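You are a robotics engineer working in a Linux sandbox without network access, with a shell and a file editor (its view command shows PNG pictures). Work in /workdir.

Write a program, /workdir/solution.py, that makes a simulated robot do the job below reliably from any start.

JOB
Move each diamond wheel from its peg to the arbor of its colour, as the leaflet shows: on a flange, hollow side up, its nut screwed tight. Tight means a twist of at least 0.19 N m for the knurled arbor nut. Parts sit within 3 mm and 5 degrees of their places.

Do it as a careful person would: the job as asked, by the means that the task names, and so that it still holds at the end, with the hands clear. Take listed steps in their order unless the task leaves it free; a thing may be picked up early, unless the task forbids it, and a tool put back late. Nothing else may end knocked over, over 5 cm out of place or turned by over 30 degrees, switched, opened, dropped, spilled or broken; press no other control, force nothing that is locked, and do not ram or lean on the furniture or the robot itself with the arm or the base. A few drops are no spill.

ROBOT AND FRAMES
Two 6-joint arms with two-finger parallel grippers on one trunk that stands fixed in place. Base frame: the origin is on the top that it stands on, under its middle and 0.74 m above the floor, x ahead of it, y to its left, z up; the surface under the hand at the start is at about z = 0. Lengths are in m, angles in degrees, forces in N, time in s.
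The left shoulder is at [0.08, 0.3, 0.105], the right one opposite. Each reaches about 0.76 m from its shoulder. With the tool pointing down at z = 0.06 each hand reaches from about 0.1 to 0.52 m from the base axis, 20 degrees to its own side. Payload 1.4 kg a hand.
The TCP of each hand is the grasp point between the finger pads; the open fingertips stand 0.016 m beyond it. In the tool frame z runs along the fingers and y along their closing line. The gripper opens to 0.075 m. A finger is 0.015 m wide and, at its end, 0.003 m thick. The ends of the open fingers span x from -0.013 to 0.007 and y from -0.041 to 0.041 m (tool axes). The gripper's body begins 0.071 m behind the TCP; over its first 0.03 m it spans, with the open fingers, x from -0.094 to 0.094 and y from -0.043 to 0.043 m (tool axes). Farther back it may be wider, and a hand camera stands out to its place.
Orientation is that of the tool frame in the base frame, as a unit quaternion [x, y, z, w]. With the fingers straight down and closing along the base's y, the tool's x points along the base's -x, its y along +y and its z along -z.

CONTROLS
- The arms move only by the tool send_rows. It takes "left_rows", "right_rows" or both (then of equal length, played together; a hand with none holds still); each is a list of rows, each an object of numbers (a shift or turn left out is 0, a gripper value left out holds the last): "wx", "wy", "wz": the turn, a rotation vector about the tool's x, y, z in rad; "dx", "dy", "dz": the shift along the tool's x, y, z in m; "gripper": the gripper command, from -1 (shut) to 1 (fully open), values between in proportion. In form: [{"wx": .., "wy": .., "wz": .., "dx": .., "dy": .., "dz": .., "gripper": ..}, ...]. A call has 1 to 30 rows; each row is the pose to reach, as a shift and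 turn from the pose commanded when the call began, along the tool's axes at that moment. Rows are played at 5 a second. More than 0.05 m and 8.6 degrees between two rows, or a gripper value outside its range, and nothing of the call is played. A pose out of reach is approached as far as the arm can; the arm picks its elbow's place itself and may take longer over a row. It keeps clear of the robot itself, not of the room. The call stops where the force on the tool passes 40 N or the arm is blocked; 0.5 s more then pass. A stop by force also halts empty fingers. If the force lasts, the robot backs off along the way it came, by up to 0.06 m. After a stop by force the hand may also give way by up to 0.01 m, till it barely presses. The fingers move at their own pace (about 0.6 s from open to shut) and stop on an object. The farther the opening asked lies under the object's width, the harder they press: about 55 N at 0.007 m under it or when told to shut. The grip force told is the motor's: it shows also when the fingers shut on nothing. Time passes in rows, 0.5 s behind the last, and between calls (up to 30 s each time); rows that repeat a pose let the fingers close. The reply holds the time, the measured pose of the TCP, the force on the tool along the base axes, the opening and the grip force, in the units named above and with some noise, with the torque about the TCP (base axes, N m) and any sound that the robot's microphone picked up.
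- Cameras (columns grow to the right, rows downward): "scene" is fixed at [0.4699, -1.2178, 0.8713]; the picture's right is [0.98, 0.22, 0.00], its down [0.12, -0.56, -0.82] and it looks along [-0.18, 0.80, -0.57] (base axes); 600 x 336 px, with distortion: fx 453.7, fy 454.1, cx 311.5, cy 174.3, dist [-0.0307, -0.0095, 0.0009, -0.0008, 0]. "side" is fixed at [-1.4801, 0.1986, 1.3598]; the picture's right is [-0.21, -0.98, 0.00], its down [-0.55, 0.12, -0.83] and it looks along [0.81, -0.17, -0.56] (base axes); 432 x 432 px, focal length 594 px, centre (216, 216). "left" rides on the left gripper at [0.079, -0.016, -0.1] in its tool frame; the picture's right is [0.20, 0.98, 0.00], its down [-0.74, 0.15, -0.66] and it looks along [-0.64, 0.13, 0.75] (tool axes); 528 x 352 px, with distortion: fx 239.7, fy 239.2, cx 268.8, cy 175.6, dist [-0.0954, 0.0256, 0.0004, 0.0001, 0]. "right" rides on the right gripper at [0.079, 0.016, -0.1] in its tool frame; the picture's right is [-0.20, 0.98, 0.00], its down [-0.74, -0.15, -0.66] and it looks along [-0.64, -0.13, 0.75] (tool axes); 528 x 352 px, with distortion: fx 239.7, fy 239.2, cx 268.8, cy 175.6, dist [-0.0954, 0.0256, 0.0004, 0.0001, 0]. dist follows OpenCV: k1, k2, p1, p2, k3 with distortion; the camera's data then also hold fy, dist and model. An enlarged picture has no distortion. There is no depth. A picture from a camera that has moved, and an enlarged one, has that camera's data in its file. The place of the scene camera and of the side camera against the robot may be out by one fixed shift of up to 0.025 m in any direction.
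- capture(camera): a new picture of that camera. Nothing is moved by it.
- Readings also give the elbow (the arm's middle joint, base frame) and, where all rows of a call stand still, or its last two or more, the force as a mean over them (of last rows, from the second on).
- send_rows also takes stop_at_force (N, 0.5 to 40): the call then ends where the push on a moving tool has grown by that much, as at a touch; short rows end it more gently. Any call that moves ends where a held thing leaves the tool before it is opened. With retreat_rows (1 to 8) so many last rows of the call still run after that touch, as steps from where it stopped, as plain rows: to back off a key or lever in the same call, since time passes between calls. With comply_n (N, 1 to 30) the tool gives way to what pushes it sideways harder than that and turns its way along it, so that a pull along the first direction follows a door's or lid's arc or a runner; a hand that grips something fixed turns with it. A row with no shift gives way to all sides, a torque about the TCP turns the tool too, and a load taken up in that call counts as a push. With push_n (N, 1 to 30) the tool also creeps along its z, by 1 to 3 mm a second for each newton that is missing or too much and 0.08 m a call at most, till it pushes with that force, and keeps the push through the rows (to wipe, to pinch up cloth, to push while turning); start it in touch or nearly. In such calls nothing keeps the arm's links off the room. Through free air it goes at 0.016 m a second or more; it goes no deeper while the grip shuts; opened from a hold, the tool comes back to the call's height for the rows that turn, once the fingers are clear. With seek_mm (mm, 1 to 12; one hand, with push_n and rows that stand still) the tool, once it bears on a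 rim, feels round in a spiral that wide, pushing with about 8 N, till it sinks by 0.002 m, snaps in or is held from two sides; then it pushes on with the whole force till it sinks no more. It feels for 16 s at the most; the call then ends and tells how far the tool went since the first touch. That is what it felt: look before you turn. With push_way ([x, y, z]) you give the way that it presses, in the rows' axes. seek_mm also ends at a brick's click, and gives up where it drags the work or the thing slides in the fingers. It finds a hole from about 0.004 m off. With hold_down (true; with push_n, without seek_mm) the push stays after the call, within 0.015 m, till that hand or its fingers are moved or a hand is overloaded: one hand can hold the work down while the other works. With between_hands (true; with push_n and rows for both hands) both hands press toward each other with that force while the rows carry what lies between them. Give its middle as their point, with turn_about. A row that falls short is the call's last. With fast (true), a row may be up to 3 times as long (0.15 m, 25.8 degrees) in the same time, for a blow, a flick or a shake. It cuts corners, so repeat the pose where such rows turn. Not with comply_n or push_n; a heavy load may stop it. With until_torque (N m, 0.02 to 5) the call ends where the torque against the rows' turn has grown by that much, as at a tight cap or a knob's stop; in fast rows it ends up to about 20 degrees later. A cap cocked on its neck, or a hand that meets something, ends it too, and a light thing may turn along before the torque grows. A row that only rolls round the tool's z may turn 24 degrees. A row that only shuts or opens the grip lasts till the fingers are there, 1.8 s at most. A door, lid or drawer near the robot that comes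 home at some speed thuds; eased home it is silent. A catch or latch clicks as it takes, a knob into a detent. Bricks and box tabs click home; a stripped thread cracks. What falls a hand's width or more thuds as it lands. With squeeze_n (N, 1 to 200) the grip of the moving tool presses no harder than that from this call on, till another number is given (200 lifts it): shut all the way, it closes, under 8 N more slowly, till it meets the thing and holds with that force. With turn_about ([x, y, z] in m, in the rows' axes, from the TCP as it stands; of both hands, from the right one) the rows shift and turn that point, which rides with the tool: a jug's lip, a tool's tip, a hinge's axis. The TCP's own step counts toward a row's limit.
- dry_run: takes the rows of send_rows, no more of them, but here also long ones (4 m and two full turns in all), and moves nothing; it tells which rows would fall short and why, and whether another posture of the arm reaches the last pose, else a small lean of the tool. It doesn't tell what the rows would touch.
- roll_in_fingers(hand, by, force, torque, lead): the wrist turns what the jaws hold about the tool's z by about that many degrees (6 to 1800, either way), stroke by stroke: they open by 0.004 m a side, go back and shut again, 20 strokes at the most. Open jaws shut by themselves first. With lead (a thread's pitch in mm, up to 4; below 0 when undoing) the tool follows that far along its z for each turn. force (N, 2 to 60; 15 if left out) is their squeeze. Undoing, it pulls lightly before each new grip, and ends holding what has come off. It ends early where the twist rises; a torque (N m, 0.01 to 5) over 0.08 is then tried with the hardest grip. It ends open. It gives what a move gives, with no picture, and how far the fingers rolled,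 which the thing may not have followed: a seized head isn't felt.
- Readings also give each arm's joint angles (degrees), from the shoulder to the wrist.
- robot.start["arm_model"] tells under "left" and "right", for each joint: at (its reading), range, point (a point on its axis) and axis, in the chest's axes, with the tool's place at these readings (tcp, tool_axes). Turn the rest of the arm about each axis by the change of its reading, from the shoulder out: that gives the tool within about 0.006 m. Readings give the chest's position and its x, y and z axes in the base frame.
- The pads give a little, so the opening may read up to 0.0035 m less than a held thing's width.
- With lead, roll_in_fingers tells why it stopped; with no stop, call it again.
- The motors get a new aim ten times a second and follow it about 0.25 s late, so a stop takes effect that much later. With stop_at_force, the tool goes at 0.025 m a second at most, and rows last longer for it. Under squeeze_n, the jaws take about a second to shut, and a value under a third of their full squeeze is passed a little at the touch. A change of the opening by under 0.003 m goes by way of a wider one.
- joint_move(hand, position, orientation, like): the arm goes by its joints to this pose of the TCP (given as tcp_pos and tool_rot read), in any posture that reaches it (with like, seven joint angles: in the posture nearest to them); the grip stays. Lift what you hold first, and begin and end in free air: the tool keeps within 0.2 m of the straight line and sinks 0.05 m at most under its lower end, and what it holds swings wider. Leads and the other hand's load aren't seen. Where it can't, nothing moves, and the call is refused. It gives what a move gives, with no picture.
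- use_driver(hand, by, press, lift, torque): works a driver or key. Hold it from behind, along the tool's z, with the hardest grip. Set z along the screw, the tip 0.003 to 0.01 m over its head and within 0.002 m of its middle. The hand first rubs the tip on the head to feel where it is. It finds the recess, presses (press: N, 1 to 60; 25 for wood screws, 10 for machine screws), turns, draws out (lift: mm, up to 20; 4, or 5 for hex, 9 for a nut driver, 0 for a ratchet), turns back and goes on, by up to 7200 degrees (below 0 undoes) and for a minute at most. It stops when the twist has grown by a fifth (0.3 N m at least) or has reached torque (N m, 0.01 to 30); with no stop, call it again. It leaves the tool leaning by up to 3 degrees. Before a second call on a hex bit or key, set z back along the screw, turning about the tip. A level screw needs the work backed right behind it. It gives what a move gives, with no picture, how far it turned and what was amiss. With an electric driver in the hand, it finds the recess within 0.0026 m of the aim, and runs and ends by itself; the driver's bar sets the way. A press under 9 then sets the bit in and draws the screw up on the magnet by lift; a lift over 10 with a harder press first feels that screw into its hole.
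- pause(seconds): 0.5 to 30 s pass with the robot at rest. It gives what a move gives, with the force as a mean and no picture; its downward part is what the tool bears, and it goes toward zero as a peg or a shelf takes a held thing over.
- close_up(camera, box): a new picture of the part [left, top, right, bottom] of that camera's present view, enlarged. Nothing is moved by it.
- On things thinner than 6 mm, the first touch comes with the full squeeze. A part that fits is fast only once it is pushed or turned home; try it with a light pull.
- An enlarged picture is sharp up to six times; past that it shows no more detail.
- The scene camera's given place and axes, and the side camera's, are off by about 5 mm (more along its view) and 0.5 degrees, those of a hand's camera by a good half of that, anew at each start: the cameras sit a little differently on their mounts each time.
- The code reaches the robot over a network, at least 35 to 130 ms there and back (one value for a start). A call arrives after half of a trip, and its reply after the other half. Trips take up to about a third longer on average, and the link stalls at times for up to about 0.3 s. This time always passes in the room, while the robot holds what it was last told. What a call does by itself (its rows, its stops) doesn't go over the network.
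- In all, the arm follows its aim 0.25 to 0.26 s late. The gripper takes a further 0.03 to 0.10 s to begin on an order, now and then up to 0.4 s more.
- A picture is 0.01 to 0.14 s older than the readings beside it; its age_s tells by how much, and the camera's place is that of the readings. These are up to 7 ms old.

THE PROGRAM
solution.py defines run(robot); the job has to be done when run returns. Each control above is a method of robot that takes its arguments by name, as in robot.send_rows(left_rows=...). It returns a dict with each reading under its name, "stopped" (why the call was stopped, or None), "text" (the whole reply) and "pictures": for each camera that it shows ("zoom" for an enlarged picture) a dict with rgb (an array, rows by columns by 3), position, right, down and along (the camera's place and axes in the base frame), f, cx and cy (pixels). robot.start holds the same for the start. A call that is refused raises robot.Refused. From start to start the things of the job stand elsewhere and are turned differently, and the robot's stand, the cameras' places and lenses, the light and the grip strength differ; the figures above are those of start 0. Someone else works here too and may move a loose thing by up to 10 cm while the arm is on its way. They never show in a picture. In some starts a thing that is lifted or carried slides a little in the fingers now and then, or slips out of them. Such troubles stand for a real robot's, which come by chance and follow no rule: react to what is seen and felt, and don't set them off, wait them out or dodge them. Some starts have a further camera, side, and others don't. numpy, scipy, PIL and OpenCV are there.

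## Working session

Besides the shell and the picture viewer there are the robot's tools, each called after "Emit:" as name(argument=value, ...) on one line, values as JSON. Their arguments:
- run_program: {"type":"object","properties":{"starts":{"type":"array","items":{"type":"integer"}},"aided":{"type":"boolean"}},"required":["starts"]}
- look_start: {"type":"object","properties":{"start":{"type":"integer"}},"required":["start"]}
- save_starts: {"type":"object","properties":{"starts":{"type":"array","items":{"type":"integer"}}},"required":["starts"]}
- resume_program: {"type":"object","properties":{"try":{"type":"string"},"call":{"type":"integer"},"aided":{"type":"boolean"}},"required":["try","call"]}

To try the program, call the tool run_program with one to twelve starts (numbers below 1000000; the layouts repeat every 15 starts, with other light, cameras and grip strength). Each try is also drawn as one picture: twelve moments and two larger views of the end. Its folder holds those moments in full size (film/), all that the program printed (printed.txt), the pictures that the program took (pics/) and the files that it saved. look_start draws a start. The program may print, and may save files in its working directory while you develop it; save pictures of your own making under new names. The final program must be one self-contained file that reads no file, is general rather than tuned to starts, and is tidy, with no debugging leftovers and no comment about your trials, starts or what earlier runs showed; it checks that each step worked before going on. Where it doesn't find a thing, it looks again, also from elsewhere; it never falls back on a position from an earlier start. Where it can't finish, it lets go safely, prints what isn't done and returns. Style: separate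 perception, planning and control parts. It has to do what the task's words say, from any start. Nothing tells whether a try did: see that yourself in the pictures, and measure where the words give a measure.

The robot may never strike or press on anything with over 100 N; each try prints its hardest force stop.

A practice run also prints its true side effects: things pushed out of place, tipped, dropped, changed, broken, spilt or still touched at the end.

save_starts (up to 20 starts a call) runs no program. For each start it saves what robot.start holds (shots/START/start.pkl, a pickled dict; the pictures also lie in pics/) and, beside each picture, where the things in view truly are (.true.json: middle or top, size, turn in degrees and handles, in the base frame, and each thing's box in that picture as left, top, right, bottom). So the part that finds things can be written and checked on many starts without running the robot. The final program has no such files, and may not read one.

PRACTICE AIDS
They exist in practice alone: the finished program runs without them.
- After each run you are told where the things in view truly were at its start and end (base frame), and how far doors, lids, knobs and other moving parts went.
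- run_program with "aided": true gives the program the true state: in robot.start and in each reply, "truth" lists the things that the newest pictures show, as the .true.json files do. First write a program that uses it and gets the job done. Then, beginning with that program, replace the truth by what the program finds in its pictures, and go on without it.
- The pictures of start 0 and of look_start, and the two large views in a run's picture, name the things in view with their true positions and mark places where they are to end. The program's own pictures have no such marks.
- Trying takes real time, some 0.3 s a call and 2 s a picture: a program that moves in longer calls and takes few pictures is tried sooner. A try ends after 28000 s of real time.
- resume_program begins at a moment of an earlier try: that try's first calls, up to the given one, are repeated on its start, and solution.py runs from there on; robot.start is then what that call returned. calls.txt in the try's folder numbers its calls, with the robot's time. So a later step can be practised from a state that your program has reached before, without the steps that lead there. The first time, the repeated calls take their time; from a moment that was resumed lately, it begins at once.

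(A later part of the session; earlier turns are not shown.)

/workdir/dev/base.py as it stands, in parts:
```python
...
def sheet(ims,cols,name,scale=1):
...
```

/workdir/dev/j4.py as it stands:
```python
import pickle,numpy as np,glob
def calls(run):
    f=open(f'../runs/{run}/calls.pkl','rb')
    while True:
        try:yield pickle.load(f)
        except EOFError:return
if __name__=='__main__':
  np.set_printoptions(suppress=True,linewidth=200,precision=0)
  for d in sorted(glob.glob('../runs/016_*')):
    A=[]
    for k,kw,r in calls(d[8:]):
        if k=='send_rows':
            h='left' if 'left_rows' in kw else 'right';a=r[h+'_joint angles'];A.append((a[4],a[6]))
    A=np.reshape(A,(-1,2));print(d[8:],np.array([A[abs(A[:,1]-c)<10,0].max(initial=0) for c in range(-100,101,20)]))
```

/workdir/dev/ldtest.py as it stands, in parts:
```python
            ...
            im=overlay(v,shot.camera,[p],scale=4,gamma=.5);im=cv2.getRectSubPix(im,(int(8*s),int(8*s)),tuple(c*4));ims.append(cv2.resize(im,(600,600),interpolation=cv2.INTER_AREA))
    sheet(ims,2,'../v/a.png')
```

Emit:
run_program(starts=[2001,2002,2003,2004,2005,2006,1005,1006,1007,1008,1009,1010], aided=true)

```text
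start 2001: the program ran to its end; ended at 1359 s after 692 calls; force stops 0; side effects: none; picture: runs/018_start2001/film.png
truly, at the start (base frame, m): backing flange middle [0.237, 0.167, 0.007], turned -16.0 degrees; green diamond wheel middle [0.414, -0.088, 0.038], turned -45.0 degrees; backing flange middle [0.188, 0.035, 0.007], turned -134.0 degrees; red diamond wheel middle [0.506, -0.18, 0.038], turned -45.0 degrees; backing flange middle [0.138, -0.242, 0.007], turned -63.0 degrees; blue diamond wheel middle [0.322, 0.004, 0.038], turned -45.0 degrees; knurled arbor nut middle [0.57, -0.367, 0.022], turned 83.0 degrees; knurled arbor nut middle [0.247, -0.447, 0.022], turned -91.0 degrees; knurled arbor nut middle [0.656, -0.314, 0.022], turned 136.0 degrees; wheel magazine leaflet middle [0.55, 0.032, 0.133], turned -48.0 degrees
truly, at the end (base frame, m): backing flange middle [0.219, -0.1, 0.035], turned 81.0 degrees; green diamond wheel middle [0.219, -0.099, 0.056], turned -39.0 degrees; backing flange middle [0.312, -0.191, 0.035], turned -178.0 degrees; red diamond wheel middle [0.311, -0.191, 0.056], turned -77.0 degrees; backing flange middle [0.403, -0.282, 0.035], turned -138.0 degrees; blue diamond wheel middle [0.403, -0.282, 0.056], turned -147.0 degrees; knurled arbor nut middle [0.403, -0.283, 0.072], turned 90.0 degrees; knurled arbor nut middle [0.219, -0.099, 0.072], turned 106.0 degrees; knurled arbor nut middle [0.311, -0.191, 0.072], turned 172.0 degrees
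the fingers did not close on the flange. [88, 105, 122]x3; the right arm finds no free way. [220]x1; the fingers did not close on the nut. [393, 577]x2; calls 692 real 1248 cpu 131

start 2002: the program ran to its end; ended at 2142 s after 1351 calls; force stops 0; side effects: none; picture: runs/018_start2002/film.png
truly, at the start (base frame, m): backing flange middle [0.148, 0.008, 0.007], turned -160.0 degrees; green diamond wheel middle [0.449, -0.053, 0.038], turned -45.0 degrees; backing flange middle [0.159, 0.125, 0.007], turned 158.0 degrees; red diamond wheel middle [0.541, -0.145, 0.038], turned -45.0 degrees; backing flange middle [0.308, 0.157, 0.007], turned -42.0 degrees; blue diamond wheel middle [0.357, 0.039, 0.038], turned -45.0 degrees; knurled arbor nut middle [0.73, -0.264, 0.022], turned -34.0 degrees; knurled arbor nut middle [0.351, -0.354, 0.022], turned 55.0 degrees; knurled arbor nut middle [0.586, -0.26, 0.022], turned 47.0 degrees; clamp disc middle [0.679, -0.445, 0.013], turned -5.0 degrees; wheel magazine leaflet middle [0.592, 0.075, 0.133], turned -45.0 degrees; grinding segment middle [0.73, -0.578, 0.049], turned 45.0 degrees; grinding segment middle [0.758, -0.55, 0.049], turned 45.0 degrees
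truly, at the end (base frame, m): backing flange middle [0.377, -0.455, 0.007], turned -9.0 degrees; green diamond wheel middle [0.449, -0.053, 0.038], turned -45.0 degrees; backing flange middle [0.438, -0.248, 0.035], turned 106.0 degrees; red diamond wheel middle [0.346, -0.156, 0.056], turned -66.0 degrees; backing flange middle [0.346, -0.156, 0.035], turned 168.0 degrees; blue diamond wheel middle [0.439, -0.247, 0.056], turned -10.0 degrees; knurled arbor nut middle [0.346, -0.156, 0.072], turned -55.0 degrees; knurled arbor nut middle [0.334, -0.338, 0.022], turned -55.0 degrees; knurled arbor nut middle [0.438, -0.247, 0.072], turned -103.0 degrees
need at least one array to concatenate. [64, 70]x2; no flange can be brought to its arbor. [383, 614, 839]x3; the fingers did not close on the blue wheel. [874]x1; the right arm finds no free way. [940, 990, 992, 993]x38; no wheel can be brought to its arbor. [1038, 1038, 1038]x3; the fingers did not close on the nut. [1076]x1; no nut can be brought to its arbor. [1336, 1346, 1348]x3; Not done: the flange of the green arbor. [1351]x1; Not done: the wheel of the green arbor. [1351]x1; Not done: the nut of the green arbor. [1351]x1; calls 1351 real 2412 cpu 689

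start 2003: the program ran to its end; ended at 1311 s after 648 calls; force stops 0; side effects: none; picture: runs/018_start2003/film.png
truly, at the start (base frame, m): backing flange middle [0.182, 0.044, 0.007], turned 139.0 degrees; green diamond wheel middle [0.414, -0.088, 0.038], turned -45.0 degrees; backing flange middle [0.07, -0.097, 0.007], turned -141.0 degrees; red diamond wheel middle [0.506, -0.18, 0.038], turned -45.0 degrees; backing flange middle [0.207, 0.151, 0.007], turned -178.0 degrees; blue diamond wheel middle [0.322, 0.004, 0.038], turned -45.0 degrees; knurled arbor nut middle [0.389, -0.458, 0.022], turned -5.0 degrees; knurled arbor nut middle [0.532, -0.3, 0.022], turned -19.0 degrees; knurled arbor nut middle [0.678, -0.204, 0.022], turned -139.0 degrees; clamp disc middle [0.643, -0.481, 0.013], turned -5.0 degrees; wheel magazine leaflet middle [0.521, 0.05, 0.133], turned -47.0 degrees; grinding segment middle [0.695, -0.613, 0.049], turned 45.0 degrees; grinding segment middle [0.722, -0.586, 0.049], turned 45.0 degrees; grinding segment middle [0.75, -0.558, 0.049], turned 45.0 degrees
truly, at the end (base frame, m): backing flange middle [0.311, -0.191, 0.035], turned 87.0 degrees; green diamond wheel middle [0.219, -0.099, 0.056], turned -18.0 degrees; backing flange middle [0.403, -0.283, 0.035], turned 85.0 degrees; red diamond wheel middle [0.311, -0.191, 0.056], turned -75.0 degrees; backing flange middle [0.22, -0.099, 0.035], turned 107.0 degrees; blue diamond wheel middle [0.403, -0.283, 0.056], turned -151.0 degrees; knurled arbor nut middle [0.219, -0.099, 0.072], turned -63.0 degrees; knurled arbor nut middle [0.403, -0.283, 0.072], turned -101.0 degrees; knurled arbor nut middle [0.311, -0.191, 0.072], turned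 -130.0 degrees
the held thing left the tool [56]x1; the blue wheel did not come to rest as it should. [164]x1; the fingers did not close on the nut. [367, 555]x2; calls 648 real 1245 cpu 132

start 2004: the program ran to its end; ended at 1318 s after 723 calls; force stops 0; side effects: none; picture: runs/018_start2004/film.png
truly, at the start (base frame, m): backing flange middle [0.087, 0.545, 0.007], turned -145.0 degrees; green diamond wheel middle [0.38, 0.295, 0.038], turned -90.0 degrees; backing flange middle [0.315, 0.284, 0.007], turned -12.0 degrees; red diamond wheel middle [0.38, 0.165, 0.038], turned -90.0 degrees; backing flange middle [0.185, 0.557, 0.007], turned 33.0 degrees; blue diamond wheel middle [0.38, 0.425, 0.038], turned -90.0 degrees; knurled arbor nut middle [0.489, -0.043, 0.022], turned 13.0 degrees; knurled arbor nut middle [0.097, 0.091, 0.022], turned 101.0 degrees; knurled arbor nut middle [0.154, 0.19, 0.022], turned 159.0 degrees; grinding segment middle [0.402, -0.275, 0.049], turned 0.0 degrees; grinding segment middle [0.363, -0.275, 0.049], turned 0.0 degrees; grinding segment middle [0.324, -0.275, 0.049], turned 0.0 degrees; grinding segment middle [0.285, -0.275, 0.049], turned 0.0 degrees; segment holder middle [0.305, -0.275, 0.011], turned -90.0 degrees; wheel magazine leaflet middle [0.548, 0.345, 0.133], turned -91.0 degrees; grinding segment middle [0.246, -0.275, 0.049], turned 0.0 degrees
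truly, at the end (base frame, m): backing flange middle [0.235, 0.165, 0.035], turned 94.0 degrees; green diamond wheel middle [0.235, 0.424, 0.056], turned -45.0 degrees; backing flange middle [0.235, 0.425, 0.035], turned 28.0 degrees; red diamond wheel middle [0.235, 0.295, 0.056], turned -76.0 degrees; backing flange middle [0.235, 0.295, 0.035], turned -27.0 degrees; blue diamond wheel middle [0.235, 0.165, 0.056], turned -153.0 degrees; knurled arbor nut middle [0.235, 0.425, 0.072], turned 96.0 degrees; knurled arbor nut middle [0.235, 0.165, 0.072], turned 134.0 degrees; knurled arbor nut middle [0.235, 0.295, 0.072], turned 139.0 degrees
need at least one array to concatenate. [153, 159, 165]x3; the fingers did not close on the green wheel. [282, 359]x2; the fingers did not close on the nut. [529, 627]x2; calls 723 real 1256 cpu 136

start 2005: the program ran to its end; ended at 1439 s after 727 calls; force stops 0; side effects: none; picture: runs/018_start2005/film.png
truly, at the start (base frame, m): backing flange middle [0.11, -0.019, 0.007], turned -15.0 degrees; green diamond wheel middle [0.414, -0.088, 0.038], turned -45.0 degrees; backing flange middle [0.2, 0.182, 0.007], turned 158.0 degrees; red diamond wheel middle [0.506, -0.18, 0.038], turned -45.0 degrees; backing flange middle [0.143, -0.145, 0.007], turned -176.0 degrees; blue diamond wheel middle [0.322, 0.004, 0.038], turned -45.0 degrees; knurled arbor nut middle [0.239, -0.286, 0.022], turned -133.0 degrees; knurled arbor nut middle [0.619, -0.327, 0.022], turned -89.0 degrees; knurled arbor nut middle [0.497, -0.423, 0.022], turned -10.0 degrees; wheel magazine leaflet middle [0.572, -0.004, 0.133], turned -46.0 degrees; clamp disc middle [0.643, -0.481, 0.013], turned -5.0 degrees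; grinding segment middle [0.75, -0.558, 0.049], turned 45.0 degrees
truly, at the end (base frame, m): green diamond wheel middle [0.219, -0.099, 0.056], turned -27.0 degrees; red diamond wheel middle [0.311, -0.191, 0.056], turned -10.0 degrees; backing flange middle [0.403, -0.282, 0.035], turned -46.0 degrees; blue diamond wheel middle [0.402, -0.283, 0.056], turned -107.0 degrees; knurled arbor nut middle [0.403, -0.283, 0.072], turned 133.0 degrees; knurled arbor nut middle [0.311, -0.191, 0.072], turned -104.0 degrees; knurled arbor nut middle [0.219, -0.099, 0.072], turned 64.0 degrees
the flange did not come to rest as it should. [79]x1; the fingers did not close on the blue wheel. [184, 200]x2; the fingers did not close on the nut. [347]x1; the right arm finds no free way. [403]x1; calls 727 real 1368 cpu 192

start 2006: the program ran to its end; ended at 306 s after 217 calls; force stops 0; side effects: none; picture: runs/018_start2006/film.png
truly, at the start (base frame, m): backing flange middle [0.133, 0.039, 0.007], turned 119.0 degrees; green diamond wheel middle [0.378, -0.053, 0.038], turned -45.0 degrees; backing flange middle [0.048, 0.149, 0.007], turned -99.0 degrees; red diamond wheel middle [0.47, -0.145, 0.038], turned -45.0 degrees; backing flange middle [0.144, -0.194, 0.007], turned 15.0 degrees; blue diamond wheel middle [0.286, 0.039, 0.038], turned -45.0 degrees; knurled arbor nut middle [0.62, -0.261, 0.022], turned -116.0 degrees; knurled arbor nut middle [0.486, -0.336, 0.022], turned 18.0 degrees; knurled arbor nut middle [0.381, -0.371, 0.022], turned 125.0 degrees; clamp disc middle [0.608, -0.445, 0.013], turned -5.0 degrees; wheel magazine leaflet middle [0.517, 0.024, 0.133], turned -45.0 degrees; grinding segment middle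 [0.659, -0.578, 0.049], turned 45.0 degrees; segment holder middle [0.728, -0.509, 0.011], turned -45.0 degrees
truly, at the end (base frame, m): backing flange middle [0.133, 0.039, 0.007], turned 119.0 degrees; green diamond wheel middle [0.378, -0.053, 0.038], turned -45.0 degrees; backing flange middle [0.048, 0.149, 0.007], turned -99.0 degrees; red diamond wheel middle [0.47, -0.145, 0.038], turned -45.0 degrees; backing flange middle [0.309, -0.434, 0.025], turned 14.0 degrees; blue diamond wheel middle [0.286, 0.039, 0.038], turned -45.0 degrees; knurled arbor nut middle [0.62, -0.261, 0.022], turned -116.0 degrees; knurled arbor nut middle [0.486, -0.336, 0.022], turned 18.0 degrees; knurled arbor nut middle [0.381, -0.371, 0.022], turned 125.0 degrees
the fingers did not close on the flange. [74]x1; out of reach. [81]x1; need at least one array to concatenate. [107]x1; matmul: Input operand 1 has a mismatch in its core dimension [216, 216, 216, 216]x125; the left arm finds no free way. [216, 216, 216, 216]x9; Not done: the flange of the green arbor. [217]x1; Not done: the flange of the red arbor. [217]x1; Not done: the flange of the blue arbor. [217]x1; Not done: the wheel of the green arbor. [217]x1; Not done: the wheel of the red arbor. [217]x1; Not done: the wheel of the blue arbor. [217]x1; Not done: the nut of the green arbor. [217]x1; Not done: the nut of the red arbor. [217]x1; Not done: the nut of the blue arbor. [217]x1; calls 217 real 783 cpu 159

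start 1005: the program ran to its end; ended at 249 s after 172 calls; force stops 0; side effects: none; picture: runs/018_start1005/film.png
truly, at the start (base frame, m): backing flange middle [0.295, 0.209, 0.007], turned 123.0 degrees; green diamond wheel middle [0.414, -0.088, 0.038], turned -45.0 degrees; backing flange middle [0.142, -0.189, 0.007], turned 21.0 degrees; red diamond wheel middle [0.506, -0.18, 0.038], turned -45.0 degrees; backing flange middle [0.117, -0.043, 0.007], turned 101.0 degrees; blue diamond wheel middle [0.322, 0.004, 0.038], turned -45.0 degrees; knurled arbor nut middle [0.454, -0.438, 0.022], turned -40.0 degrees; knurled arbor nut middle [0.231, -0.302, 0.022], turned 4.0 degrees; knurled arbor nut middle [0.591, -0.288, 0.022], turned 117.0 degrees; clamp disc middle [0.643, -0.481, 0.013], turned -5.0 degrees; wheel magazine leaflet middle [0.541, 0.04, 0.133], turned -46.0 degrees; grinding segment middle [0.695, -0.613, 0.049], turned 45.0 degrees; grinding segment middle [0.722, -0.586, 0.049], turned 45.0 degrees; grinding segment middle [0.75, -0.558, 0.049], turned 45.0 degrees
truly, at the end (base frame, m): backing flange middle [0.295, 0.209, 0.007], turned 123.0 degrees; green diamond wheel middle [0.414, -0.088, 0.038], turned -45.0 degrees; backing flange middle [0.337, -0.237, 0.021], turned 109.0 degrees; red diamond wheel middle [0.506, -0.18, 0.038], turned -45.0 degrees; backing flange middle [0.117, -0.043, 0.007], turned 101.0 degrees; blue diamond wheel middle [0.322, 0.004, 0.038], turned -45.0 degrees; knurled arbor nut middle [0.454, -0.438, 0.022], turned -40.0 degrees; knurled arbor nut middle [0.231, -0.302, 0.022], turned 4.0 degrees; knurled arbor nut middle [0.591, -0.288, 0.022], turned 117.0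 degrees
injected. [58]x1; matmul: Input operand 1 has a mismatch in its core dimension [171, 171, 171, 171]x129; the left arm finds no free way. [171, 171, 171, 171]x5; Not done: the flange of the green arbor. [172]x1; Not done: the flange of the red arbor. [172]x1; Not done: the flange of the blue arbor. [172]x1; Not done: the wheel of the green arbor. [172]x1; Not done: the wheel of the red arbor. [172]x1; Not done: the wheel of the blue arbor. [172]x1; Not done: the nut of the green arbor. [172]x1; Not done: the nut of the red arbor. [172]x1; Not done: the nut of the blue arbor. [172]x1; calls 172 real 710 cpu 147

start 1006: the program ran to its end; ended at 399 s after 318 calls; force stops 0; side effects: none; picture: runs/018_start1006/film.png
truly, at the start (base frame, m): backing flange middle [0.102, 0.039, 0.007], turned -13.0 degrees; green diamond wheel middle [0.449, -0.053, 0.038], turned -45.0 degrees; backing flange middle [0.378, 0.241, 0.007], turned -52.0 degrees; red diamond wheel middle [0.541, -0.145, 0.038], turned -45.0 degrees; backing flange middle [0.195, 0.177, 0.007], turned -77.0 degrees; blue diamond wheel middle [0.357, 0.039, 0.038], turned -45.0 degrees; knurled arbor nut middle [0.509, -0.216, 0.022], turned 140.0 degrees; knurled arbor nut middle [0.622, -0.262, 0.022], turned 162.0 degrees; knurled arbor nut middle [0.318, -0.301, 0.022], turned 102.0 degrees; clamp disc middle [0.679, -0.445, 0.013], turned -5.0 degrees; wheel magazine leaflet middle [0.603, 0.018, 0.133], turned -47.0 degrees
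truly, at the end (base frame, m): backing flange middle [0.173, 0.034, 0.007], turned -25.0 degrees; green diamond wheel middle [0.449, -0.053, 0.038], turned -45.0 degrees; backing flange middle [0.378, 0.241, 0.007], turned -52.0 degrees; red diamond wheel middle [0.541, -0.145, 0.038], turned -45.0 degrees; backing flange middle [0.355, -0.049, 0.011], turned -92.0 degrees; blue diamond wheel middle [0.357, 0.039, 0.038], turned -45.0 degrees; knurled arbor nut middle [0.509, -0.216, 0.022], turned 140.0 degrees; knurled arbor nut middle [0.622, -0.262, 0.022], turned 162.0 degrees; knurled arbor nut middle [0.318, -0.301, 0.022], turned 102.0 degrees
injected. [56, 75]x2; matmul: Input operand 1 has a mismatch in its core dimension [87, 87, 87, 87]x87; no wheel can be brought to its arbor. [212, 212, 212]x3; no nut can be brought to its arbor. [212]x1; Not done: the flange of the green arbor. [318]x1; Not done: the flange of the red arbor. [318]x1; Not done: the flange of the blue arbor. [318]x1; Not done: the wheel of the green arbor. [318]x1; Not done: the wheel of the red arbor. [318]x1; Not done: the wheel of the blue arbor. [318]x1; Not done: the nut of the green arbor. [318]x1; Not done: the nut of the red arbor. [318]x1; Not done: the nut of the blue arbor. [318]x1; calls 318 real 782 cpu 132

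start 1007: the program ran to its end; ended at 4825 s after 3490 calls; force stops 1, the hardest at 40 N; side effects: none; picture: runs/018_start1007/film.png
truly, at the start (base frame, m): backing flange middle [0.145, -0.199, 0.007], turned 21.0 degrees; green diamond wheel middle [0.449, -0.053, 0.038], turned -45.0 degrees; backing flange middle [0.109, 0.032, 0.007], turned 135.0 degrees; red diamond wheel middle [0.541, -0.145, 0.038], turned -45.0 degrees; backing flange middle [0.061, 0.134, 0.007], turned 172.0 degrees; blue diamond wheel middle [0.357, 0.039, 0.038], turned -45.0 degrees; knurled arbor nut middle [0.379, -0.418, 0.022], turned -180.0 degrees; knurled arbor nut middle [0.231, -0.297, 0.022], turned 84.0 degrees; knurled arbor nut middle [0.616, -0.311, 0.022], turned 155.0 degrees; wheel magazine leaflet middle [0.559, 0.088, 0.133], turned -42.0 degrees; clamp disc middle [0.679, -0.445, 0.013], turned -5.0 degrees; grinding segment middle [0.73, -0.578, 0.049], turned 45.0 degrees
truly, at the end (base frame, m): backing flange middle [0.439, -0.247, 0.035], turned -2.0 degrees; green diamond wheel middle [0.449, -0.053, 0.038], turned -45.0 degrees; backing flange middle [0.414, -0.189, 0.019], turned 146.0 degrees; red diamond wheel middle [0.346, -0.155, 0.056], turned 13.0 degrees; blue diamond wheel middle [0.438, -0.247, 0.056], turned -75.0 degrees; knurled arbor nut middle [0.346, -0.156, 0.072], turned 167.0 degrees; knurled arbor nut middle [0.212, -0.315, 0.022], turned 35.0 degrees; knurled arbor nut middle [0.438, -0.247, 0.072], turned 57.0 degrees
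injected. [78, 104, 1467, 1498]x7; matmul: Input operand 1 has a mismatch in its core dimension [224, 224, 224, 224]x8; the right arm finds no free way. [457, 485, 486, 487]x8; no flange can be brought to its arbor. [763, 987, 1223]x3; the force on the tool passed its limit at 40 N (the readings [1492]x1; no wheel can be brought to its arbor. [1535, 1777, 2251]x3; the left arm finds no free way. [1903, 2020]x2; the held thing left the tool [2497]x1; the fingers did not close on the nut. [2646, 2692]x2; no nut can be brought to its arbor. [2978, 3238, 3487]x3; Not done: the flange of the green arbor. [3490]x1; Not done: the wheel of the green arbor. [3490]x1; Not done: the nut of the green arbor. [3490]x1; calls 3490 real 5691 cpu 2055

start 1008: the program ran to its end; ended at 142 s after 133 calls; force stops 0; side effects: none; picture: runs/018_start1008/film.png
truly, at the start (base frame, m): backing flange middle [0.338, 0.208, 0.007], turned 78.0 degrees; green diamond wheel middle [0.414, -0.088, 0.038], turned -45.0 degrees; backing flange middle [0.124, -0.013, 0.007], turned 104.0 degrees; red diamond wheel middle [0.506, -0.18, 0.038], turned -45.0 degrees; backing flange middle [0.251, 0.243, 0.007], turned -150.0 degrees; blue diamond wheel middle [0.322, 0.004, 0.038], turned -45.0 degrees; knurled arbor nut middle [0.202, -0.235, 0.022], turned 137.0 degrees; knurled arbor nut middle [0.623, -0.304, 0.022], turned 166.0 degrees; knurled arbor nut middle [0.3, -0.457, 0.022], turned -110.0 degrees; clamp disc middle [0.643, -0.481, 0.013], turned -5.0 degrees; wheel magazine leaflet middle [0.542, 0.023, 0.133], turned -47.0 degrees; grinding segment middle [0.722, -0.586, 0.049], turned 45.0 degrees; grinding segment middle [0.695, -0.613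, 0.049], turned 45.0 degrees
truly, at the end (base frame, m): backing flange middle [0.338, 0.208, 0.007], turned 78.0 degrees; green diamond wheel middle [0.414, -0.088, 0.038], turned -45.0 degrees; backing flange middle [0.329, -0.058, 0.015], turned 75.0 degrees; red diamond wheel middle [0.506, -0.18, 0.038], turned -45.0 degrees; backing flange middle [0.251, 0.243, 0.007], turned -150.0 degrees; blue diamond wheel middle [0.322, 0.004, 0.038], turned -45.0 degrees; knurled arbor nut middle [0.202, -0.235, 0.022], turned 137.0 degrees; knurled arbor nut middle [0.623, -0.304, 0.022], turned 166.0 degrees; knurled arbor nut middle [0.3, -0.457, 0.022], turned -110.0 degrees
injected. [125]x1; matmul: Input operand 1 has a mismatch in its core dimension [132, 132, 132, 132]x88; no wheel can be brought to its arbor. [132, 132, 132]x3; no nut can be brought to its arbor. [132]x1; Not done: the flange of the green arbor. [133]x1; Not done: the flange of the red arbor. [133]x1; Not done: the flange of the blue arbor. [133]x1; Not done: the wheel of the green arbor. [133]x1; Not done: the wheel of the red arbor. [133]x1; Not done: the wheel of the blue arbor. [133]x1; Not done: the nut of the green arbor. [133]x1; Not done: the nut of the red arbor. [133]x1; Not done: the nut of the blue arbor. [133]x1; calls 133 real 429 cpu 82

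start 1009: the program ran to its end; ended at 277 s after 185 calls; force stops 0; side effects: none; picture: runs/018_start1009/film.png
truly, at the start (base frame, m): backing flange middle [0.23, -0.236, 0.007], turned -160.0 degrees; green diamond wheel middle [0.414, -0.088, 0.038], turned -45.0 degrees; backing flange middle [0.17, 0.116, 0.007], turned -54.0 degrees; red diamond wheel middle [0.505, -0.179, 0.038], turned -45.0 degrees; backing flange middle [0.198, 0.03, 0.007], turned 3.0 degrees; blue diamond wheel middle [0.322, 0.004, 0.038], turned -45.0 degrees; knurled arbor nut middle [0.581, -0.273, 0.022], turned -133.0 degrees; knurled arbor nut middle [0.571, -0.35, 0.022], turned 53.0 degrees; knurled arbor nut middle [0.666, -0.23, 0.022], turned -82.0 degrees; wheel magazine leaflet middle [0.551, 0.049, 0.133], turned -45.0 degrees; clamp disc middle [0.643, -0.481, 0.013], turned -5.0 degrees; grinding segment middle [0.695, -0.613, 0.049], turned 45.0 degrees; grinding segment middle [0.722, -0.586, 0.049], turned 45.0 degrees; grinding segment middle [0.75, -0.558, 0.049], turned 45.0 degrees
truly, at the end (base frame, m): backing flange middle [0.33, -0.25, 0.019], turned -160.0 degrees; green diamond wheel middle [0.414, -0.088, 0.038], turned -45.0 degrees; backing flange middle [0.17, 0.116, 0.007], turned -54.0 degrees; red diamond wheel middle [0.505, -0.179, 0.038], turned -45.0 degrees; backing flange middle [0.198, 0.03, 0.007], turned 3.0 degrees; blue diamond wheel middle [0.322, 0.004, 0.038], turned -45.0 degrees; knurled arbor nut middle [0.581, -0.273, 0.022], turned -133.0 degrees; knurled arbor nut middle [0.571, -0.35, 0.022], turned 53.0 degrees; knurled arbor nut middle [0.666, -0.23, 0.022], turned -82.0 degrees
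injected. [61]x1; matmul: Input operand 1 has a mismatch in its core dimension [184, 184, 184, 184]x126; the left arm finds no free way. [184, 184, 184, 184]x8; Not done: the flange of the green arbor. [185]x1; Not done: the flange of the red arbor. [185]x1; Not done: the flange of the blue arbor. [185]x1; Not done: the wheel of the green arbor. [185]x1; Not done: the wheel of the red arbor. [185]x1; Not done: the wheel of the blue arbor. [185]x1; Not done: the nut of the green arbor. [185]x1; Not done: the nut of the red arbor. [185]x1; Not done: the nut of the blue arbor. [185]x1; calls 185 real 794 cpu 173

start 1010: the program ran to its end; ended at 182 s after 118 calls; force stops 0; side effects: none; picture: runs/018_start1010/film.png
truly, at the start (base frame, m): backing flange middle [0.117, -0.084, 0.007], turned -151.0 degrees; green diamond wheel middle [0.449, -0.053, 0.038], turned -45.0 degrees; backing flange middle [0.073, 0.132, 0.007], turned -176.0 degrees; red diamond wheel middle [0.541, -0.145, 0.038], turned -45.0 degrees; backing flange middle [0.368, 0.209, 0.007], turned 85.0 degrees; blue diamond wheel middle [0.357, 0.039, 0.038], turned -45.0 degrees; knurled arbor nut middle [0.242, -0.296, 0.022], turned 49.0 degrees; knurled arbor nut middle [0.537, -0.315, 0.022], turned 24.0 degrees; knurled arbor nut middle [0.623, -0.328, 0.022], turned 36.0 degrees; clamp disc middle [0.679, -0.445, 0.013], turned -5.0 degrees; wheel magazine leaflet middle [0.606, 0.042, 0.133], turned -44.0 degrees; grinding segment middle [0.73, -0.578, 0.049], turned 45.0 degrees; grinding segment middle [0.758, -0.55, 0.049], turned 45.0 degrees
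truly, at the end (base frame, m): backing flange middle [0.427, -0.123, 0.007], turned 28.0 degrees; green diamond wheel middle [0.449, -0.053, 0.038], turned -45.0 degrees; backing flange middle [0.073, 0.129, 0.007], turned -177.0 degrees; red diamond wheel middle [0.541, -0.145, 0.038], turned -45.0 degrees; backing flange middle [0.368, 0.209, 0.007], turned 85.0 degrees; blue diamond wheel middle [0.357, 0.039, 0.038], turned -45.0 degrees; knurled arbor nut middle [0.242, -0.296, 0.022], turned 49.0 degrees; knurled arbor nut middle [0.537, -0.315, 0.022], turned 24.0 degrees; knurled arbor nut middle [0.623, -0.328, 0.022], turned 36.0 degrees
injected. [56]x1; the held thing left the tool [69]x1; matmul: Input operand 1 has a mismatch in its core dimension [82, 82, 82, 82]x82; the left arm finds no free way. [82, 82, 82, 102]x5; no wheel can be brought to its arbor. [87, 87, 87]x3; no nut can be brought to its arbor. [87]x1; Not done: the flange of the green arbor. [118]x1; Not done: the flange of the red arbor. [118]x1; Not done: the flange of the blue arbor. [118]x1; Not done: the wheel of the green arbor. [118]x1; Not done: the wheel of the red arbor. [118]x1; Not done: the wheel of the blue arbor. [118]x1; Not done: the nut of the green arbor. [118]x1; Not done: the nut of the red arbor. [118]x1; Not done: the nut of the blue arbor. [118]x1; calls 118 real 494 cpu 96
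```

```bash
cd /workdir; grep -m1 -B14 "^ValueError: matmul" runs/018_start1010/log.txt | cut -c1-170;  grep -m1 -B16 "^ValueError: need" runs/018_start2004/log.txt | cut -c1-170; cat src/30_pictures.py
```

```text
 File "/workdir/dev/wrap.py", line 25, in g
 r=f(*a,**k)
 File "/workdir/dev/lib.py", line 1933, in step
 return self.use(transfer.arm)
 ~~~~~~~~^^^^^^^^^^^^^^
 File "/workdir/dev/lib.py", line 1861, in use
 self.wake(arm)
 ~~~~~~~~~^^^^^
 File "/workdir/dev/lib.py", line 1869, in wake
 arm.travel_to(arm.mover.viewpoint(marks, np.ones(len(marks)), self.random), (0.045, 0.025, 0.06)[turn % 3])
 ~~~~~~~~~~~~~~~~~~~^^^^^^^^^^^^^^^^^^^^^^^^^^^^^^^^^^^^^^^^^
 File "/workdir/dev/lib.py", line 1270, in viewpoint
 best = np.argsort(-novelty * (shown @ weights))[:8]
 ~~~~~~^~~~~~~~~
ValueError: matmul: Input operand 1 has a mismatch in its core dimension 0, with gufunc signature (n?,k),(k,m?)->(n?,m?) (size 6 is different from 0)
 r=f(*a,**k)
 File "/workdir/dev/lib.py", line 943, in identify
 frames = slide_match(shot, part, self.room.settle(part, frames, eye), 20 * MM)[:5]
 ~~~~~~~~~~~^^^^^^^^^^^^^^^^^^^^^^^^^^^^^^^^^^^^^^^^^^^^^^^^^^^^^^^^^^
 File "/workdir/dev/lib.py", line 699, in slide_match
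 rows = outline_rows(part, frame, eye) if part.kind == "nut" else visible_edges(eye, [part], [frame], [0])[0]
 ~~~~~~~~~~~~~^^^^^^^^^^^^^^^^^^^^^^^^^^^
 File "/workdir/dev/lib.py", line 400, in visible_edges
 edges = turned_rows(poses[i], bodies[i].shape.edges(local(poses[i], eye)))
 ~~~~~~~~~~~~~~~~~~~~~^^^^^^^^^^^^^^^^^^^^^^
 File "/workdir/dev/lib.py", line 209, in edges
 return np.vstack(rows)
 ~~~~~~~~~^^^^^^
 return _nx.concatenate(arrs, 0, dtype=dtype, casting=casting)
 ~~~~~~~~~~~~~~~^^^^^^^^^^^^^^^^^^^^^^^^^^^^^^^^^^^^^^^
ValueError: need at least one to concatenate

# --------------------------------------------------------------- perception: pictures

class View:
    """One picture as five channels (red, green and blue excess, brightness, vividness) with its lens."""

    def __init__(self, picture, balance=None):
        rgb = cv2.GaussianBlur(np.asarray(picture["rgb"], np.float32), (0, 0), 0.7)
        if balance is None:
            some = rgb[::4, ::4].reshape(-1, 3) + 1
            balance = np.median(some / some.mean(1, keepdims=True), 0)
        rgb = rgb / balance
        grey = rgb.mean(2, keepdims=True)
        self.balance, self.rgb = balance, rgb
        self.channels = np.dstack([1.5 * (rgb - grey), grey, grey[..., 0] + 2 * np.maximum(np.ptp(rgb, 2) - 8, 0)]).astype(np.float32)
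        self.size = np.array(rgb.shape[1::-1])
        self.focal = np.array([picture["f"], picture.get("fy", picture["f"])])
        self.centre = np.array([picture["cx"], picture["cy"]]) - 0.5
        self.distortion = picture.get("dist")
        self.blocked, self.blockers = np.zeros(rgb.shape[:2], np.uint8), []

    def project(self, points):
        """Pixels of points in the camera's frame."""
        flat = np.clip(points[..., :2] / np.maximum(points[..., 2:], 1e-6), -3, 3)
        if self.distortion is not None:
            k1, k2, p1, p2, k3 = self.distortion
            x, y = flat[..., 0], flat[..., 1]
            r2 = np.minimum(x * x + y * y, 2.2)
            gain = 1 + r2 * (k1 + r2 * (k2 + r2 * k3))
            flat = np.stack([x * gain + 2 * p1 * x * y + p2 * (r2 + 2 * x * x),
                             y * gain + 2 * p2 * x * y + p1 * (r2 + 2 * y * y)], -1)
        return flat * self.focal + self.centre

    def block(self, points):
        """Mark the outline of a convex piece, in the camera's frame, as of no use."""
        if points[:, 2].min() > 0.005:
            self.blockers.append(points)
            cv2.fillConvexPoly(self.blocked, cv2.convexHull(self.project(points).round().astype(np.int32)), 1)

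    def shows(self, points, border=4):
        pixels = self.project(points)
        inside = ((pixels >= border) & (pixels <= self.size - 1 - border)).all(-1) & (points[..., 2] > 0.02)
        index = np.clip(pixels.round().astype(int), 0, self.size - 1)
        return inside & (self.blocked[index[..., 1], index[..., 0]] == 0)

    def painted(self):
        """For each pixel and colour, how surely it is paint of that colour (0 to 1)."""
        others = np.maximum(np.roll(self.rgb, 1, 2), np.roll(self.rgb, 2, 2))
        purity = (self.rgb - others) / (self.rgb + 20)
        return np.clip((purity - (0.14, 0.05, 0.09)) / 0.08, 0, 1).astype(np.float32)


def sample(image, pixels):
    """Bilinear values of an image at an array of pixels; zero outside."""
    flat = pixels.reshape(-1, 2).astype(np.float32)
    grid = np.resize(flat, (len(flat) // 1024 + 1, 1024, 2))
    values = cv2.remap(image, grid, None, cv2.INTER_LINEAR)
    return values.reshape((-1,) + image.shape[2:])[:len(flat)].reshape(pixels.shape[:-1] + image.shape[2:])


Marks = namedtuple("Marks", "owner point normal offset strength pixel")
Fit = namedtuple("Fit", "camera camera_cov poses covs support count evidence")
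Evidence = namedtuple("Evidence", "camera information pull")


def visible_edges(eye, bodies, poses, wanted):
    """Edge rows of the wanted bodies that nothing known hides, and each row's body."""
    rows, owners = [np.zeros((0, 11))], []
    for i in wanted:
        edges = turned_rows(poses[i], bodies[i].shape.edges(local(poses[i], eye)))
        edges[edges[:, 9] == OWN, 9] = bodies[i].colour
        rows.append(edges)
        owners += [i] * len(edges)
    rows, owners = np.vstack(rows), np.array(owners, int)
    rays, seen = unit(rows[:, :3] - eye), np.ones(len(rows), bool)
    for i, (body, frame) in enumerate(zip(bodies, poses)):
        middle = carry(frame, UP * body.shape.height / 2) - eye
        near = middle @ middle - (rays @ middle) ** 2 < body.shape.radius ** 2 + (0.6 * body.shape.height) ** 2
        if near.any():
            grow = np.where(owners[near] == i, -0.6 * MM, 2 * MM) if body.held else -0.6 * MM
            seen[near] &= ~body.shape.hides(local(frame, rows[near, :3]), local(frame, eye), grow)
    return rows[seen], owners[seen]


def edge_normals(eye, rows):
    """The direction across each edge as the eye sees it, pointing out of its body."""
    normals = unit(np.cross(rows[:, :3] - eye, rows[:, 3:6]))
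    return normals * np.where((normals * rows[:, 6:9]).sum(1) < 0, -1, 1)[:, None]


def find_marks(views, camera, rows, owners, reach, least_pixels=2.0):
    """For each edge sample, the nearest strong edge across it, in the sharpest view of it."""
    points, normals = rows[:, :3], edge_normals(camera[:3, 3], rows)
    seen, across = local(camera, points), normals @ camera[:3, :3]
    offset, strength, pixel = np.zeros((3, len(rows)))
    steps = np.linspace(-1, 1, 25)
    for view in views[::-1]:
        pick = np.flatnonzero((pixel == 0) & view.shows(seen, 6))
        if not len(pick):
            continue
        middle = view.project(seen[pick])
        way = (view.project(seen[pick] + across[pick] * MM) - middle) / MM
        pixel[pick] = 1 / length(way)
        window = np.maximum(reach, least_pixels * pixel[pick])[:, None]
        half = np.maximum(window / 12, 0.9 * pixel[pick, None])
        each, channel, sense = np.arange(len(pick)), rows[pick, 9].astype(int), rows[pick, 10:]
        places = [middle[:, None] + (window * steps + s * half)[..., None] * way[:, None] for s in (-1, 1)]
        inner, outer = (sample(view.channels, np.clip(p, 2, view.size - 3))[each, :, channel] for p in places)
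        rise = np.where(sense == EITHER, abs(inner - outer), (inner - outer) * sense)
        peaks = (rise[:, 1:-1] >= rise[:, :-2]) & (rise[:, 1:-1] > rise[:, 2:])
        best = np.argmax(peaks * rise[:, 1:-1] * np.exp(-1.2 * steps[1:-1] ** 2), 1)
        before, top, after = (rise[each, best + k] for k in range(3))
        finer = np.clip(0.5 * (before - after) / np.minimum(before - 2 * top + after, -1e-6), -1, 1)
        offset[pick] = window[:, 0] * (steps[best + 1] + finer / 12)
        strength[pick] = peaks[each, best] * np.maximum(top, 0) ** 2 / (top ** 2 + 4.0 ** 2)
    used = pixel > 0
    return Marks(*(a[used] for a in (owners, points, normals, offset, strength, pixel)))


def fit_scene(views, camera, camera_cov, bodies, reach, only=None):
    """Move the camera and the loose bodies until their edges lie on those of the pictures.

    Both keep to their priors. Held bodies ride with the camera. The evidence is what the
    edges alone say about the camera; support is each body's share of edges that were met.
    """
    wanted = [i for i, body in enumerate(bodies) if only is None or body in only]
    free = [i for i in wanted if bodies[i].cov is not None]
    size = 6 + 6 * len(free)
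    prior, moved = np.zeros((size, size)), np.zeros(size)
    for k, cov in enumerate([camera_cov] + [bodies[i].cov for i in free]):
        prior[6 * k:6 * k + 6, 6 * k:6 * k + 6] = inverse(cov)
    first_camera, poses = camera, [body.pose for body in bodies]
    rounds = 3 + int(np.log(max(reach / MM, 1)) / np.log(1.45))
    for window in np.maximum(reach / 1.45 ** np.arange(rounds), MM):
        marks = find_marks(views, camera, *visible_edges(camera[:3, 3], bodies, poses, wanted), window)
        slope = np.zeros((len(marks.owner), size))
        standing = ~np.array([body.held for body in bodies])[marks.owner]
        slope[standing, :6] = -np.c_[np.cross(marks.point - camera[:3, 3], marks.normal), marks.normal][standing]
        for k, i in enumerate(free, 1):
            own = marks.owner == i
            lever = marks.point[own] - poses[i][:3, 3]
            slope[own, 6 * k:6 * k + 6] = np.c_[np.cross(lever, marks.normal[own]), marks.normal[own]]
        noise = np.hypot(0.8 * marks.pixel, 0.3 * MM + 0.2 * window)
        scale = np.maximum(window / 3.5, 0.5 * marks.pixel)
        step = np.zeros(size)
        for slack in (3, 1.5, 1, 1):
            weight = marks.strength / noise ** 2 / (1 + ((marks.offset - slope @ step) / (slack * scale)) ** 2)
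            information = slope.T * weight @ slope
            step = np.linalg.solve(information + prior, slope.T @ (weight * marks.offset) - prior @ moved)
        moved += step
        camera = nudge(first_camera, moved[:6])
        poses = [body.pose for body in bodies]
        for k, i in enumerate(free, 1):
            poses[i] = nudge(poses[i], moved[6 * k:6 * k + 6])
        poses = [camera @ inverse(first_camera) @ p if body.held else p for body, p in zip(bodies, poses)]
    cov = inverse(information + prior)
    covs = {bodies[i]: cov[6 * k:6 * k + 6, 6 * k:6 * k + 6] for k, i in enumerate(free, 1)}
    evidence = Evidence(camera, inverse(cov[:6, :6]) - prior[:6, :6], prior[:6, :6] @ moved[:6])
    marks = find_marks(views, camera, *visible_edges(camera[:3, 3], bodies, poses, wanted), 3 * MM, 3.5)
    met = marks.strength * (abs(marks.offset) < np.maximum(0.8 * MM, 0.9 * marks.pixel))
    count = np.bincount(marks.owner, minlength=len(bodies))
    support = np.bincount(marks.owner, met, len(bodies)) / np.maximum(count, 1)
    return Fit(camera, cov[:6, :6], dict(zip(bodies, poses)), covs,
               dict(zip(bodies, support)), dict(zip(bodies, count)), evidence)
```

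```bash
cd /workdir && for r in "1010 54 82" "1008 122 132" "1006 72 87"; do set -- $r; echo "=== $1"; W=170 ./lg 018_start$1 $2 $3 " mv | look | route|jaws|STEP|Traceback|trim" | awk '!s[$0]++' | head -14; done; for r in 1005 1009; do echo == $r; W=170 ./lg 018_start$r 55 190 " mv | look | route|jaws|STEP|Traceback|trim|SEARCH" | awk '!s[$0]++' | grep -E "true-seen \[ ?-?[0-9]?[0-9]\.[0-9]? +-?[0-9]?[0-9]\.|INJ|LOSE|PLAN|PRINT" | head -12; done
```

```text
=== 1010
#56 t66 PRINT Setback: the right arm was stopped: injected.
#56 t66  LOSE flange [49.6 14.3 91.3] recover true-seen [-15.6 65.6 -91.3] tilt 180 yaw 28.0
#59 t68  leaflet [ 40. 326.] 1.0
#60 t68  ident flange [34. 80. 7.] 0.84 (([33.6, 80.2, -0. ]), (0.0)) true-seen [ 0.4 -0.2 0. ] tilt 180 yaw 28.0 0.1s
#60 t68  examined 0.84
#60 t68 SEARCH missing [] 0.5s
#60 t68 PLAN flange [-398. 10. 0.] -> blue arbor ('right', (0.9), (15.0), (75.0), ([ 90., 32., 77., 52., -2., -12.]), ([130., 0., 28.])) 0.9s
#60 t68 == take
#65 t76  ident flange [-398. 10. 7.] 0.82 (([-398.6, 9.5, 0. ]), (0.0)) true-seen [ 1.9 0.5 -0. ] tilt 0 yaw -176.0 0.1s
#65 t76 MEASURE flange True 0.82 [-398.2 9. 0.8] moved [-0.1 -0.9 0.8] lean 0.07 seat None true-seen [ 1.5 0.9 -0.8] tilt 0 yaw -176.0
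#69 t86 PRINT Setback: the right arm was stopped: stopped in row 10 (right hand): the held thing left the tool; the commanded pose is now the measured one.
#69 t86  LOSE flange [-395.6 8.8 31.2] recover true-seen [ 1. -1. -31.2] tilt 0 yaw -177.0
#74 t91  ident flange [-398. 6. 7.] 0.79 (([-398.7, 6.4, 0. ]), (0.0)) true-seen [ 4.2 1.4 -0. ] tilt 0 yaw -177.0 0.1s
#74 t91  examined 0.79
=== 1008
#122 t89 INJECTED DROP flange 13 30
#125 t97 PRINT Setback: the right arm was stopped: injected.
#125 t97  LOSE flange [-39.6 63.5 81.9] recover true-seen [-41.7 42.7 -73.9] tilt 0 yaw 75.0
#128 t98  leaflet [ 4.6 330.3] -2.0
#129 t98  ident flange [-82. 112. 7.] 0.95 (([-81.9, 107.1, 7.5]), (1.13)) true-seen [ 0.7 -0.9 0.5] tilt 0 yaw 75.0 1.5s
#129 t98  examined 0.95
#129 t98 SEARCH missing [] 2.0s
#129 t98 PLAN flange [-259.3 299. -0. ] -> blue arbor ('left', (2.02), (-10.0), (75.0), ([ -7., 5., 119., 55., 10., -98.]), ([-300., 40., 0.])) 1.2s
#132 t110 PRINT Setback: matmul: Input operand 1 has a mismatch in its core dimension 0, with gufunc signature (n?,k),(k,m?)->(n?,m?) (size 6 is different from 0).
#132 t110 PLAN flange [-259.3 299. -0. ] -> blue arbor ('left', (2.02), (-10.0), (75.0), ([ -7., 5., 119., 55., 10., -98.]), ([-300., 40., 0.])) 1.2s
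#132 t110 PLAN flange [-259.3 299. -0. ] -> blue arbor ('left', (2.02), (-10.0), (75.0), ([ -7., 5., 119., 55., 10., -98.]), ([-300., 40., 0.])) 1.4s
#132 t110 PLAN flange [-259.3 299. -0. ] -> blue arbor ('left', (2.02), (-10.0), (75.0), ([ -7., 5., 119., 55., 10., -98.]), ([-300., 40., 0.])) 1.1s
#132 t110 PLAN flange [-259.3 299. -0. ] -> blue arbor ('left', (2.02), (-10.0), (75.0), ([ -7., 5., 119., 55., 10., -98.]), ([-300., 40., 0.])) 1.7s
#132 t110 PLAN flange [-259.3 299. -0. ] -> blue arbor ('left', (2.02), (-10.0), (75.0), ([ -7., 5., 119., 55., 10., -98.]), ([-300., 40., 0.])) 1.0s
=== 1006
#72 t85 INJECTED DROP flange 19 35
#75 t93 PRINT Setback: the right arm was stopped: injected.
#75 t93  LOSE flange [ 5.3 110.6 87.9] recover true-seen [-74.4 -29. -83.9] tilt 170 yaw -92.0
#78 t95  leaflet [ 60. 306.] -2.0
#79 t95  ident flange [98. 80. 7.] 0.42 (([127.3, 78.2, 0. ]), (0.0)) true-seen [-196.6 3.2 4. ] tilt 170 yaw -92.0 1.7s
#80 t95  ident flange [ 68. 164. 7.] 0.41 (([ 89.5, 186.8, -0. ]), (0.0)) true-seen [-158.8 -105.4 4. ] tilt 170 yaw -92.0 1.5s
#81 t95  ident flange [40. 78. 7.] 0.3 (([ 44.3, 108.1, 0. ]), (0.0)) true-seen [-113.6 -26.8 4. ] tilt 170 yaw -92.0 1.6s
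#81 t95 SEARCH missing ['flange'] 5.4s
#85 t104  ident flange [-74. 84. 7.] 0.63 (([-74.4, 85. , -0. ]), (0.0)) true-seen [ 5.1 -3.6 4. ] tilt 170 yaw -92.0 1.4s
#85 t104  examined 0.63
#85 t104 SEARCH missing [] 1.9s
#85 t104 PLAN flange [-258.9 305.1 0. ] -> blue arbor ('left', (2.09), (0.0), (75.0), ([ -6., 22., 94., 63., -0., -44.]), ([-260., -80., 0.])) 1.3s
#87 t114 PRINT Setback: matmul: Input operand 1 has a mismatch in its core dimension 0, with gufunc signature (n?,k),(k,m?)->(n?,m?) (size 6 is different from 0).
#87 t114 PLAN flange [-258.9 305.1 0. ] -> blue arbor ('left', (2.09), (0.0), (75.0), ([ -6., 22., 94., 63., -0., -44.]), ([-260., -80., 0.])) 1.4s
== 1005
#55 t56 INJECTED DROP flange 20 25
#58 t65 PRINT Setback: the right arm was stopped: injected.
#58 t65  LOSE flange [131.2 -3. 82.4] recover true-seen [-80.3 -11.8 -68.4] tilt 176 yaw 109.0
#76 t90  ident flange [108. 78. 7.] 0.3 (([85.8, 47.3, 0. ]), (0.0)) true-seen [-34.9 -62.1 14. ] tilt 176 yaw 109.0 1.4s
#77 t90  ident flange [ 14. -74. 7.] 0.29 (([ 5. , -42.7, -0. ]), (0.0)) true-seen [46. 27.8 14. ] tilt 176 yaw 109.0 1.6s
#83 t90  ident flange [ -2. -84. 7.] 0.36 (([-24.6, -53.8, 0. ]), (0.0)) true-seen [75.5 38.9 14. ] tilt 176 yaw 109.0 1.4s
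#88 t90  ident flange [34. 76. 7.] 0.34 (([59.2, 45.4, 0. ]), (0.0)) true-seen [ -8.3 -60.2 14. ] tilt 176 yaw 109.0 1.1s
#89 t90  ident flange [ -2. -84. 7.] 0.37 (([ 21.2, -53.4, 0. ]), (0.0)) true-seen [29.7 38.6 14. ] tilt 176 yaw 109.0 1.4s
#97 t90  ident flange [46. 74. 7.] 0.36 (([55.9, 48.4, -0. ]), (0.0)) true-seen [ -5. -63.2 14. ] tilt 176 yaw 109.0 1.0s
#103 t90  ident flange [46. 76. 7.] 0.27 (([42.5, 52.6, 0. ]), (0.0)) true-seen [ 8.4 -67.4 14. ] tilt 176 yaw 109.0 1.2s
#123 t152  ident flange [-202. -34. 7.] 0.41 (([-206.2, -22.5, 0. ]), (0.0)) true-seen [-35.6 -10.7 -0. ] tilt 0 yaw 101.0 1.0s
#138 t162  ident flange [ -2. -84. 7.] 0.37 (([ 21. , -53.3, 0. ]), (0.0)) true-seen [29.9 38.5 14. ] tilt 176 yaw 109.0 0.8s
== 1009
#58 t60 INJECTED DROP flange 8 18
#61 t66 PRINT Setback: the right arm was stopped: injected.
#61 t66  LOSE flange [ 90.4 -17.3 96.2] recover true-seen [-35. -11.5 -84.2] tilt 0 yaw -160.0
#72 t78  ident flange [ 24. -56. 7.] 0.41 (([ 1.4, -27.8, -0. ]), (0.0)) true-seen [53.8 -1.1 12. ] tilt 0 yaw -160.0 1.2s
#86 t91  ident flange [-150. 76. 7.] 0.43 (([-180.6, 42.7, -0. ]), (0.0)) true-seen [-55.5 33. 0. ] tilt 0 yaw 3.0 1.0s
#111 t91  ident flange [-198. 106. 7.] 0.48 (([-226. , 86.4, -0. ]), (0.0)) true-seen [-10.1 -10.7 0. ] tilt 0 yaw 3.0 0.8s
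#141 t164  ident flange [32. 70. 7.] 0.33 (([40.9, 43.9, -0. ]), (0.0)) true-seen [ 14.3 -72.9 12. ] tilt 0 yaw -160.0 1.1s
#145 t164  ident flange [34. 70. 7.] 0.31 (([36.2, 42.4, 0. ]), (0.0)) true-seen [ 19. -71.3 12. ] tilt 0 yaw -160.0 1.4s
#150 t164  ident flange [32. 70. 7.] 0.38 (([41.3, 38.5, -0. ]), (0.0)) true-seen [ 13.9 -67.4 12. ] tilt 0 yaw -160.0 1.2s
#159 t164  ident flange [38. 74. 7.] 0.39 (([38.3, 42.8, -0. ]), (0.0)) true-seen [ 16.8 -71.8 12. ] tilt 0 yaw -160.0 1.5s
#166 t164  ident flange [40. 74. 7.] 0.33 (([38. , 42.9, -0. ]), (0.0)) true-seen [ 17.2 -71.8 12. ] tilt 0 yaw -160.0 1.6s
#175 t220  ident flange [104. -74. 7.] 0.65 (([ 97.4, -54.2, 0. ]), (0.0)) true-seen [-42.2 25.3 12. ] tilt 0 yaw -160.0 2.1s
```

```bash
cd /workdir/dev && cat sh.py; cat > zz.py <<'EOF'
"""zz.py COLS SCALE run:n,n ... raw pictures of calls"""
import sys,numpy as np,cv2
from j4 import calls
from base import sheet
ims=[]
for a in sys.argv[3:]:
    run,ns=a.split(':');ns=list(map(int,ns.split(',')))
    for n,(k,kw,r) in enumerate(calls(run)):
        if n in ns:
            for p in r['pictures'].values():
                im=cv2.resize(np.array(p['rgb']),(528,352));cv2.putText(im,f'{run[4:]} {n}',(4,14),0,.5,(255,255,0),1);ims.append(im)
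        if n>=max(ns):break
sheet(ims,int(sys.argv[1]),'../v/a.png',float(sys.argv[2]))
EOF
python zz.py 3 0.9 018_start1010:59,60,65 018_start1009:64,70 018_start1005:61,67; grep -c . ../runs/018_start1005/calls.txt; sed -n 60,70p ../runs/018_start1005/calls.txt | cut -c1-60
```

```text
import sys,glob,cv2
from base import sheet
# sh.py cols scale run:n,n ...
ims=[]
for a in sys.argv[3:]:
    run,ns=a.split(':')
    for n in ns.split(','):
        for f in sorted(glob.glob(f'/workdir/runs/{run}/o/{int(n):04}_*.jpg'))[-1:]:
            im=cv2.imread(f)[...,::-1]
            im=cv2.resize(im[:,-528:] if im.shape[1]==1056 else im,(528,352)).copy();cv2.putText(im,run+' '+n,(5,20),0,.6,(255,60,60),2);ims.append(im)
sheet(ims,int(sys.argv[1]),'/workdir/v/a.png',float(sys.argv[2]))
172
60 67.0 s send_rows
61 67.0 s capture
62 67.8 s close_up
63 69.1 s close_up
64 70.8 s close_up
65 72.3 s close_up
66 74.2 s dry_run
67 77.5 s send_rows
68 77.6 s capture
69 78.2 s close_up
70 79.5 s close_up
```

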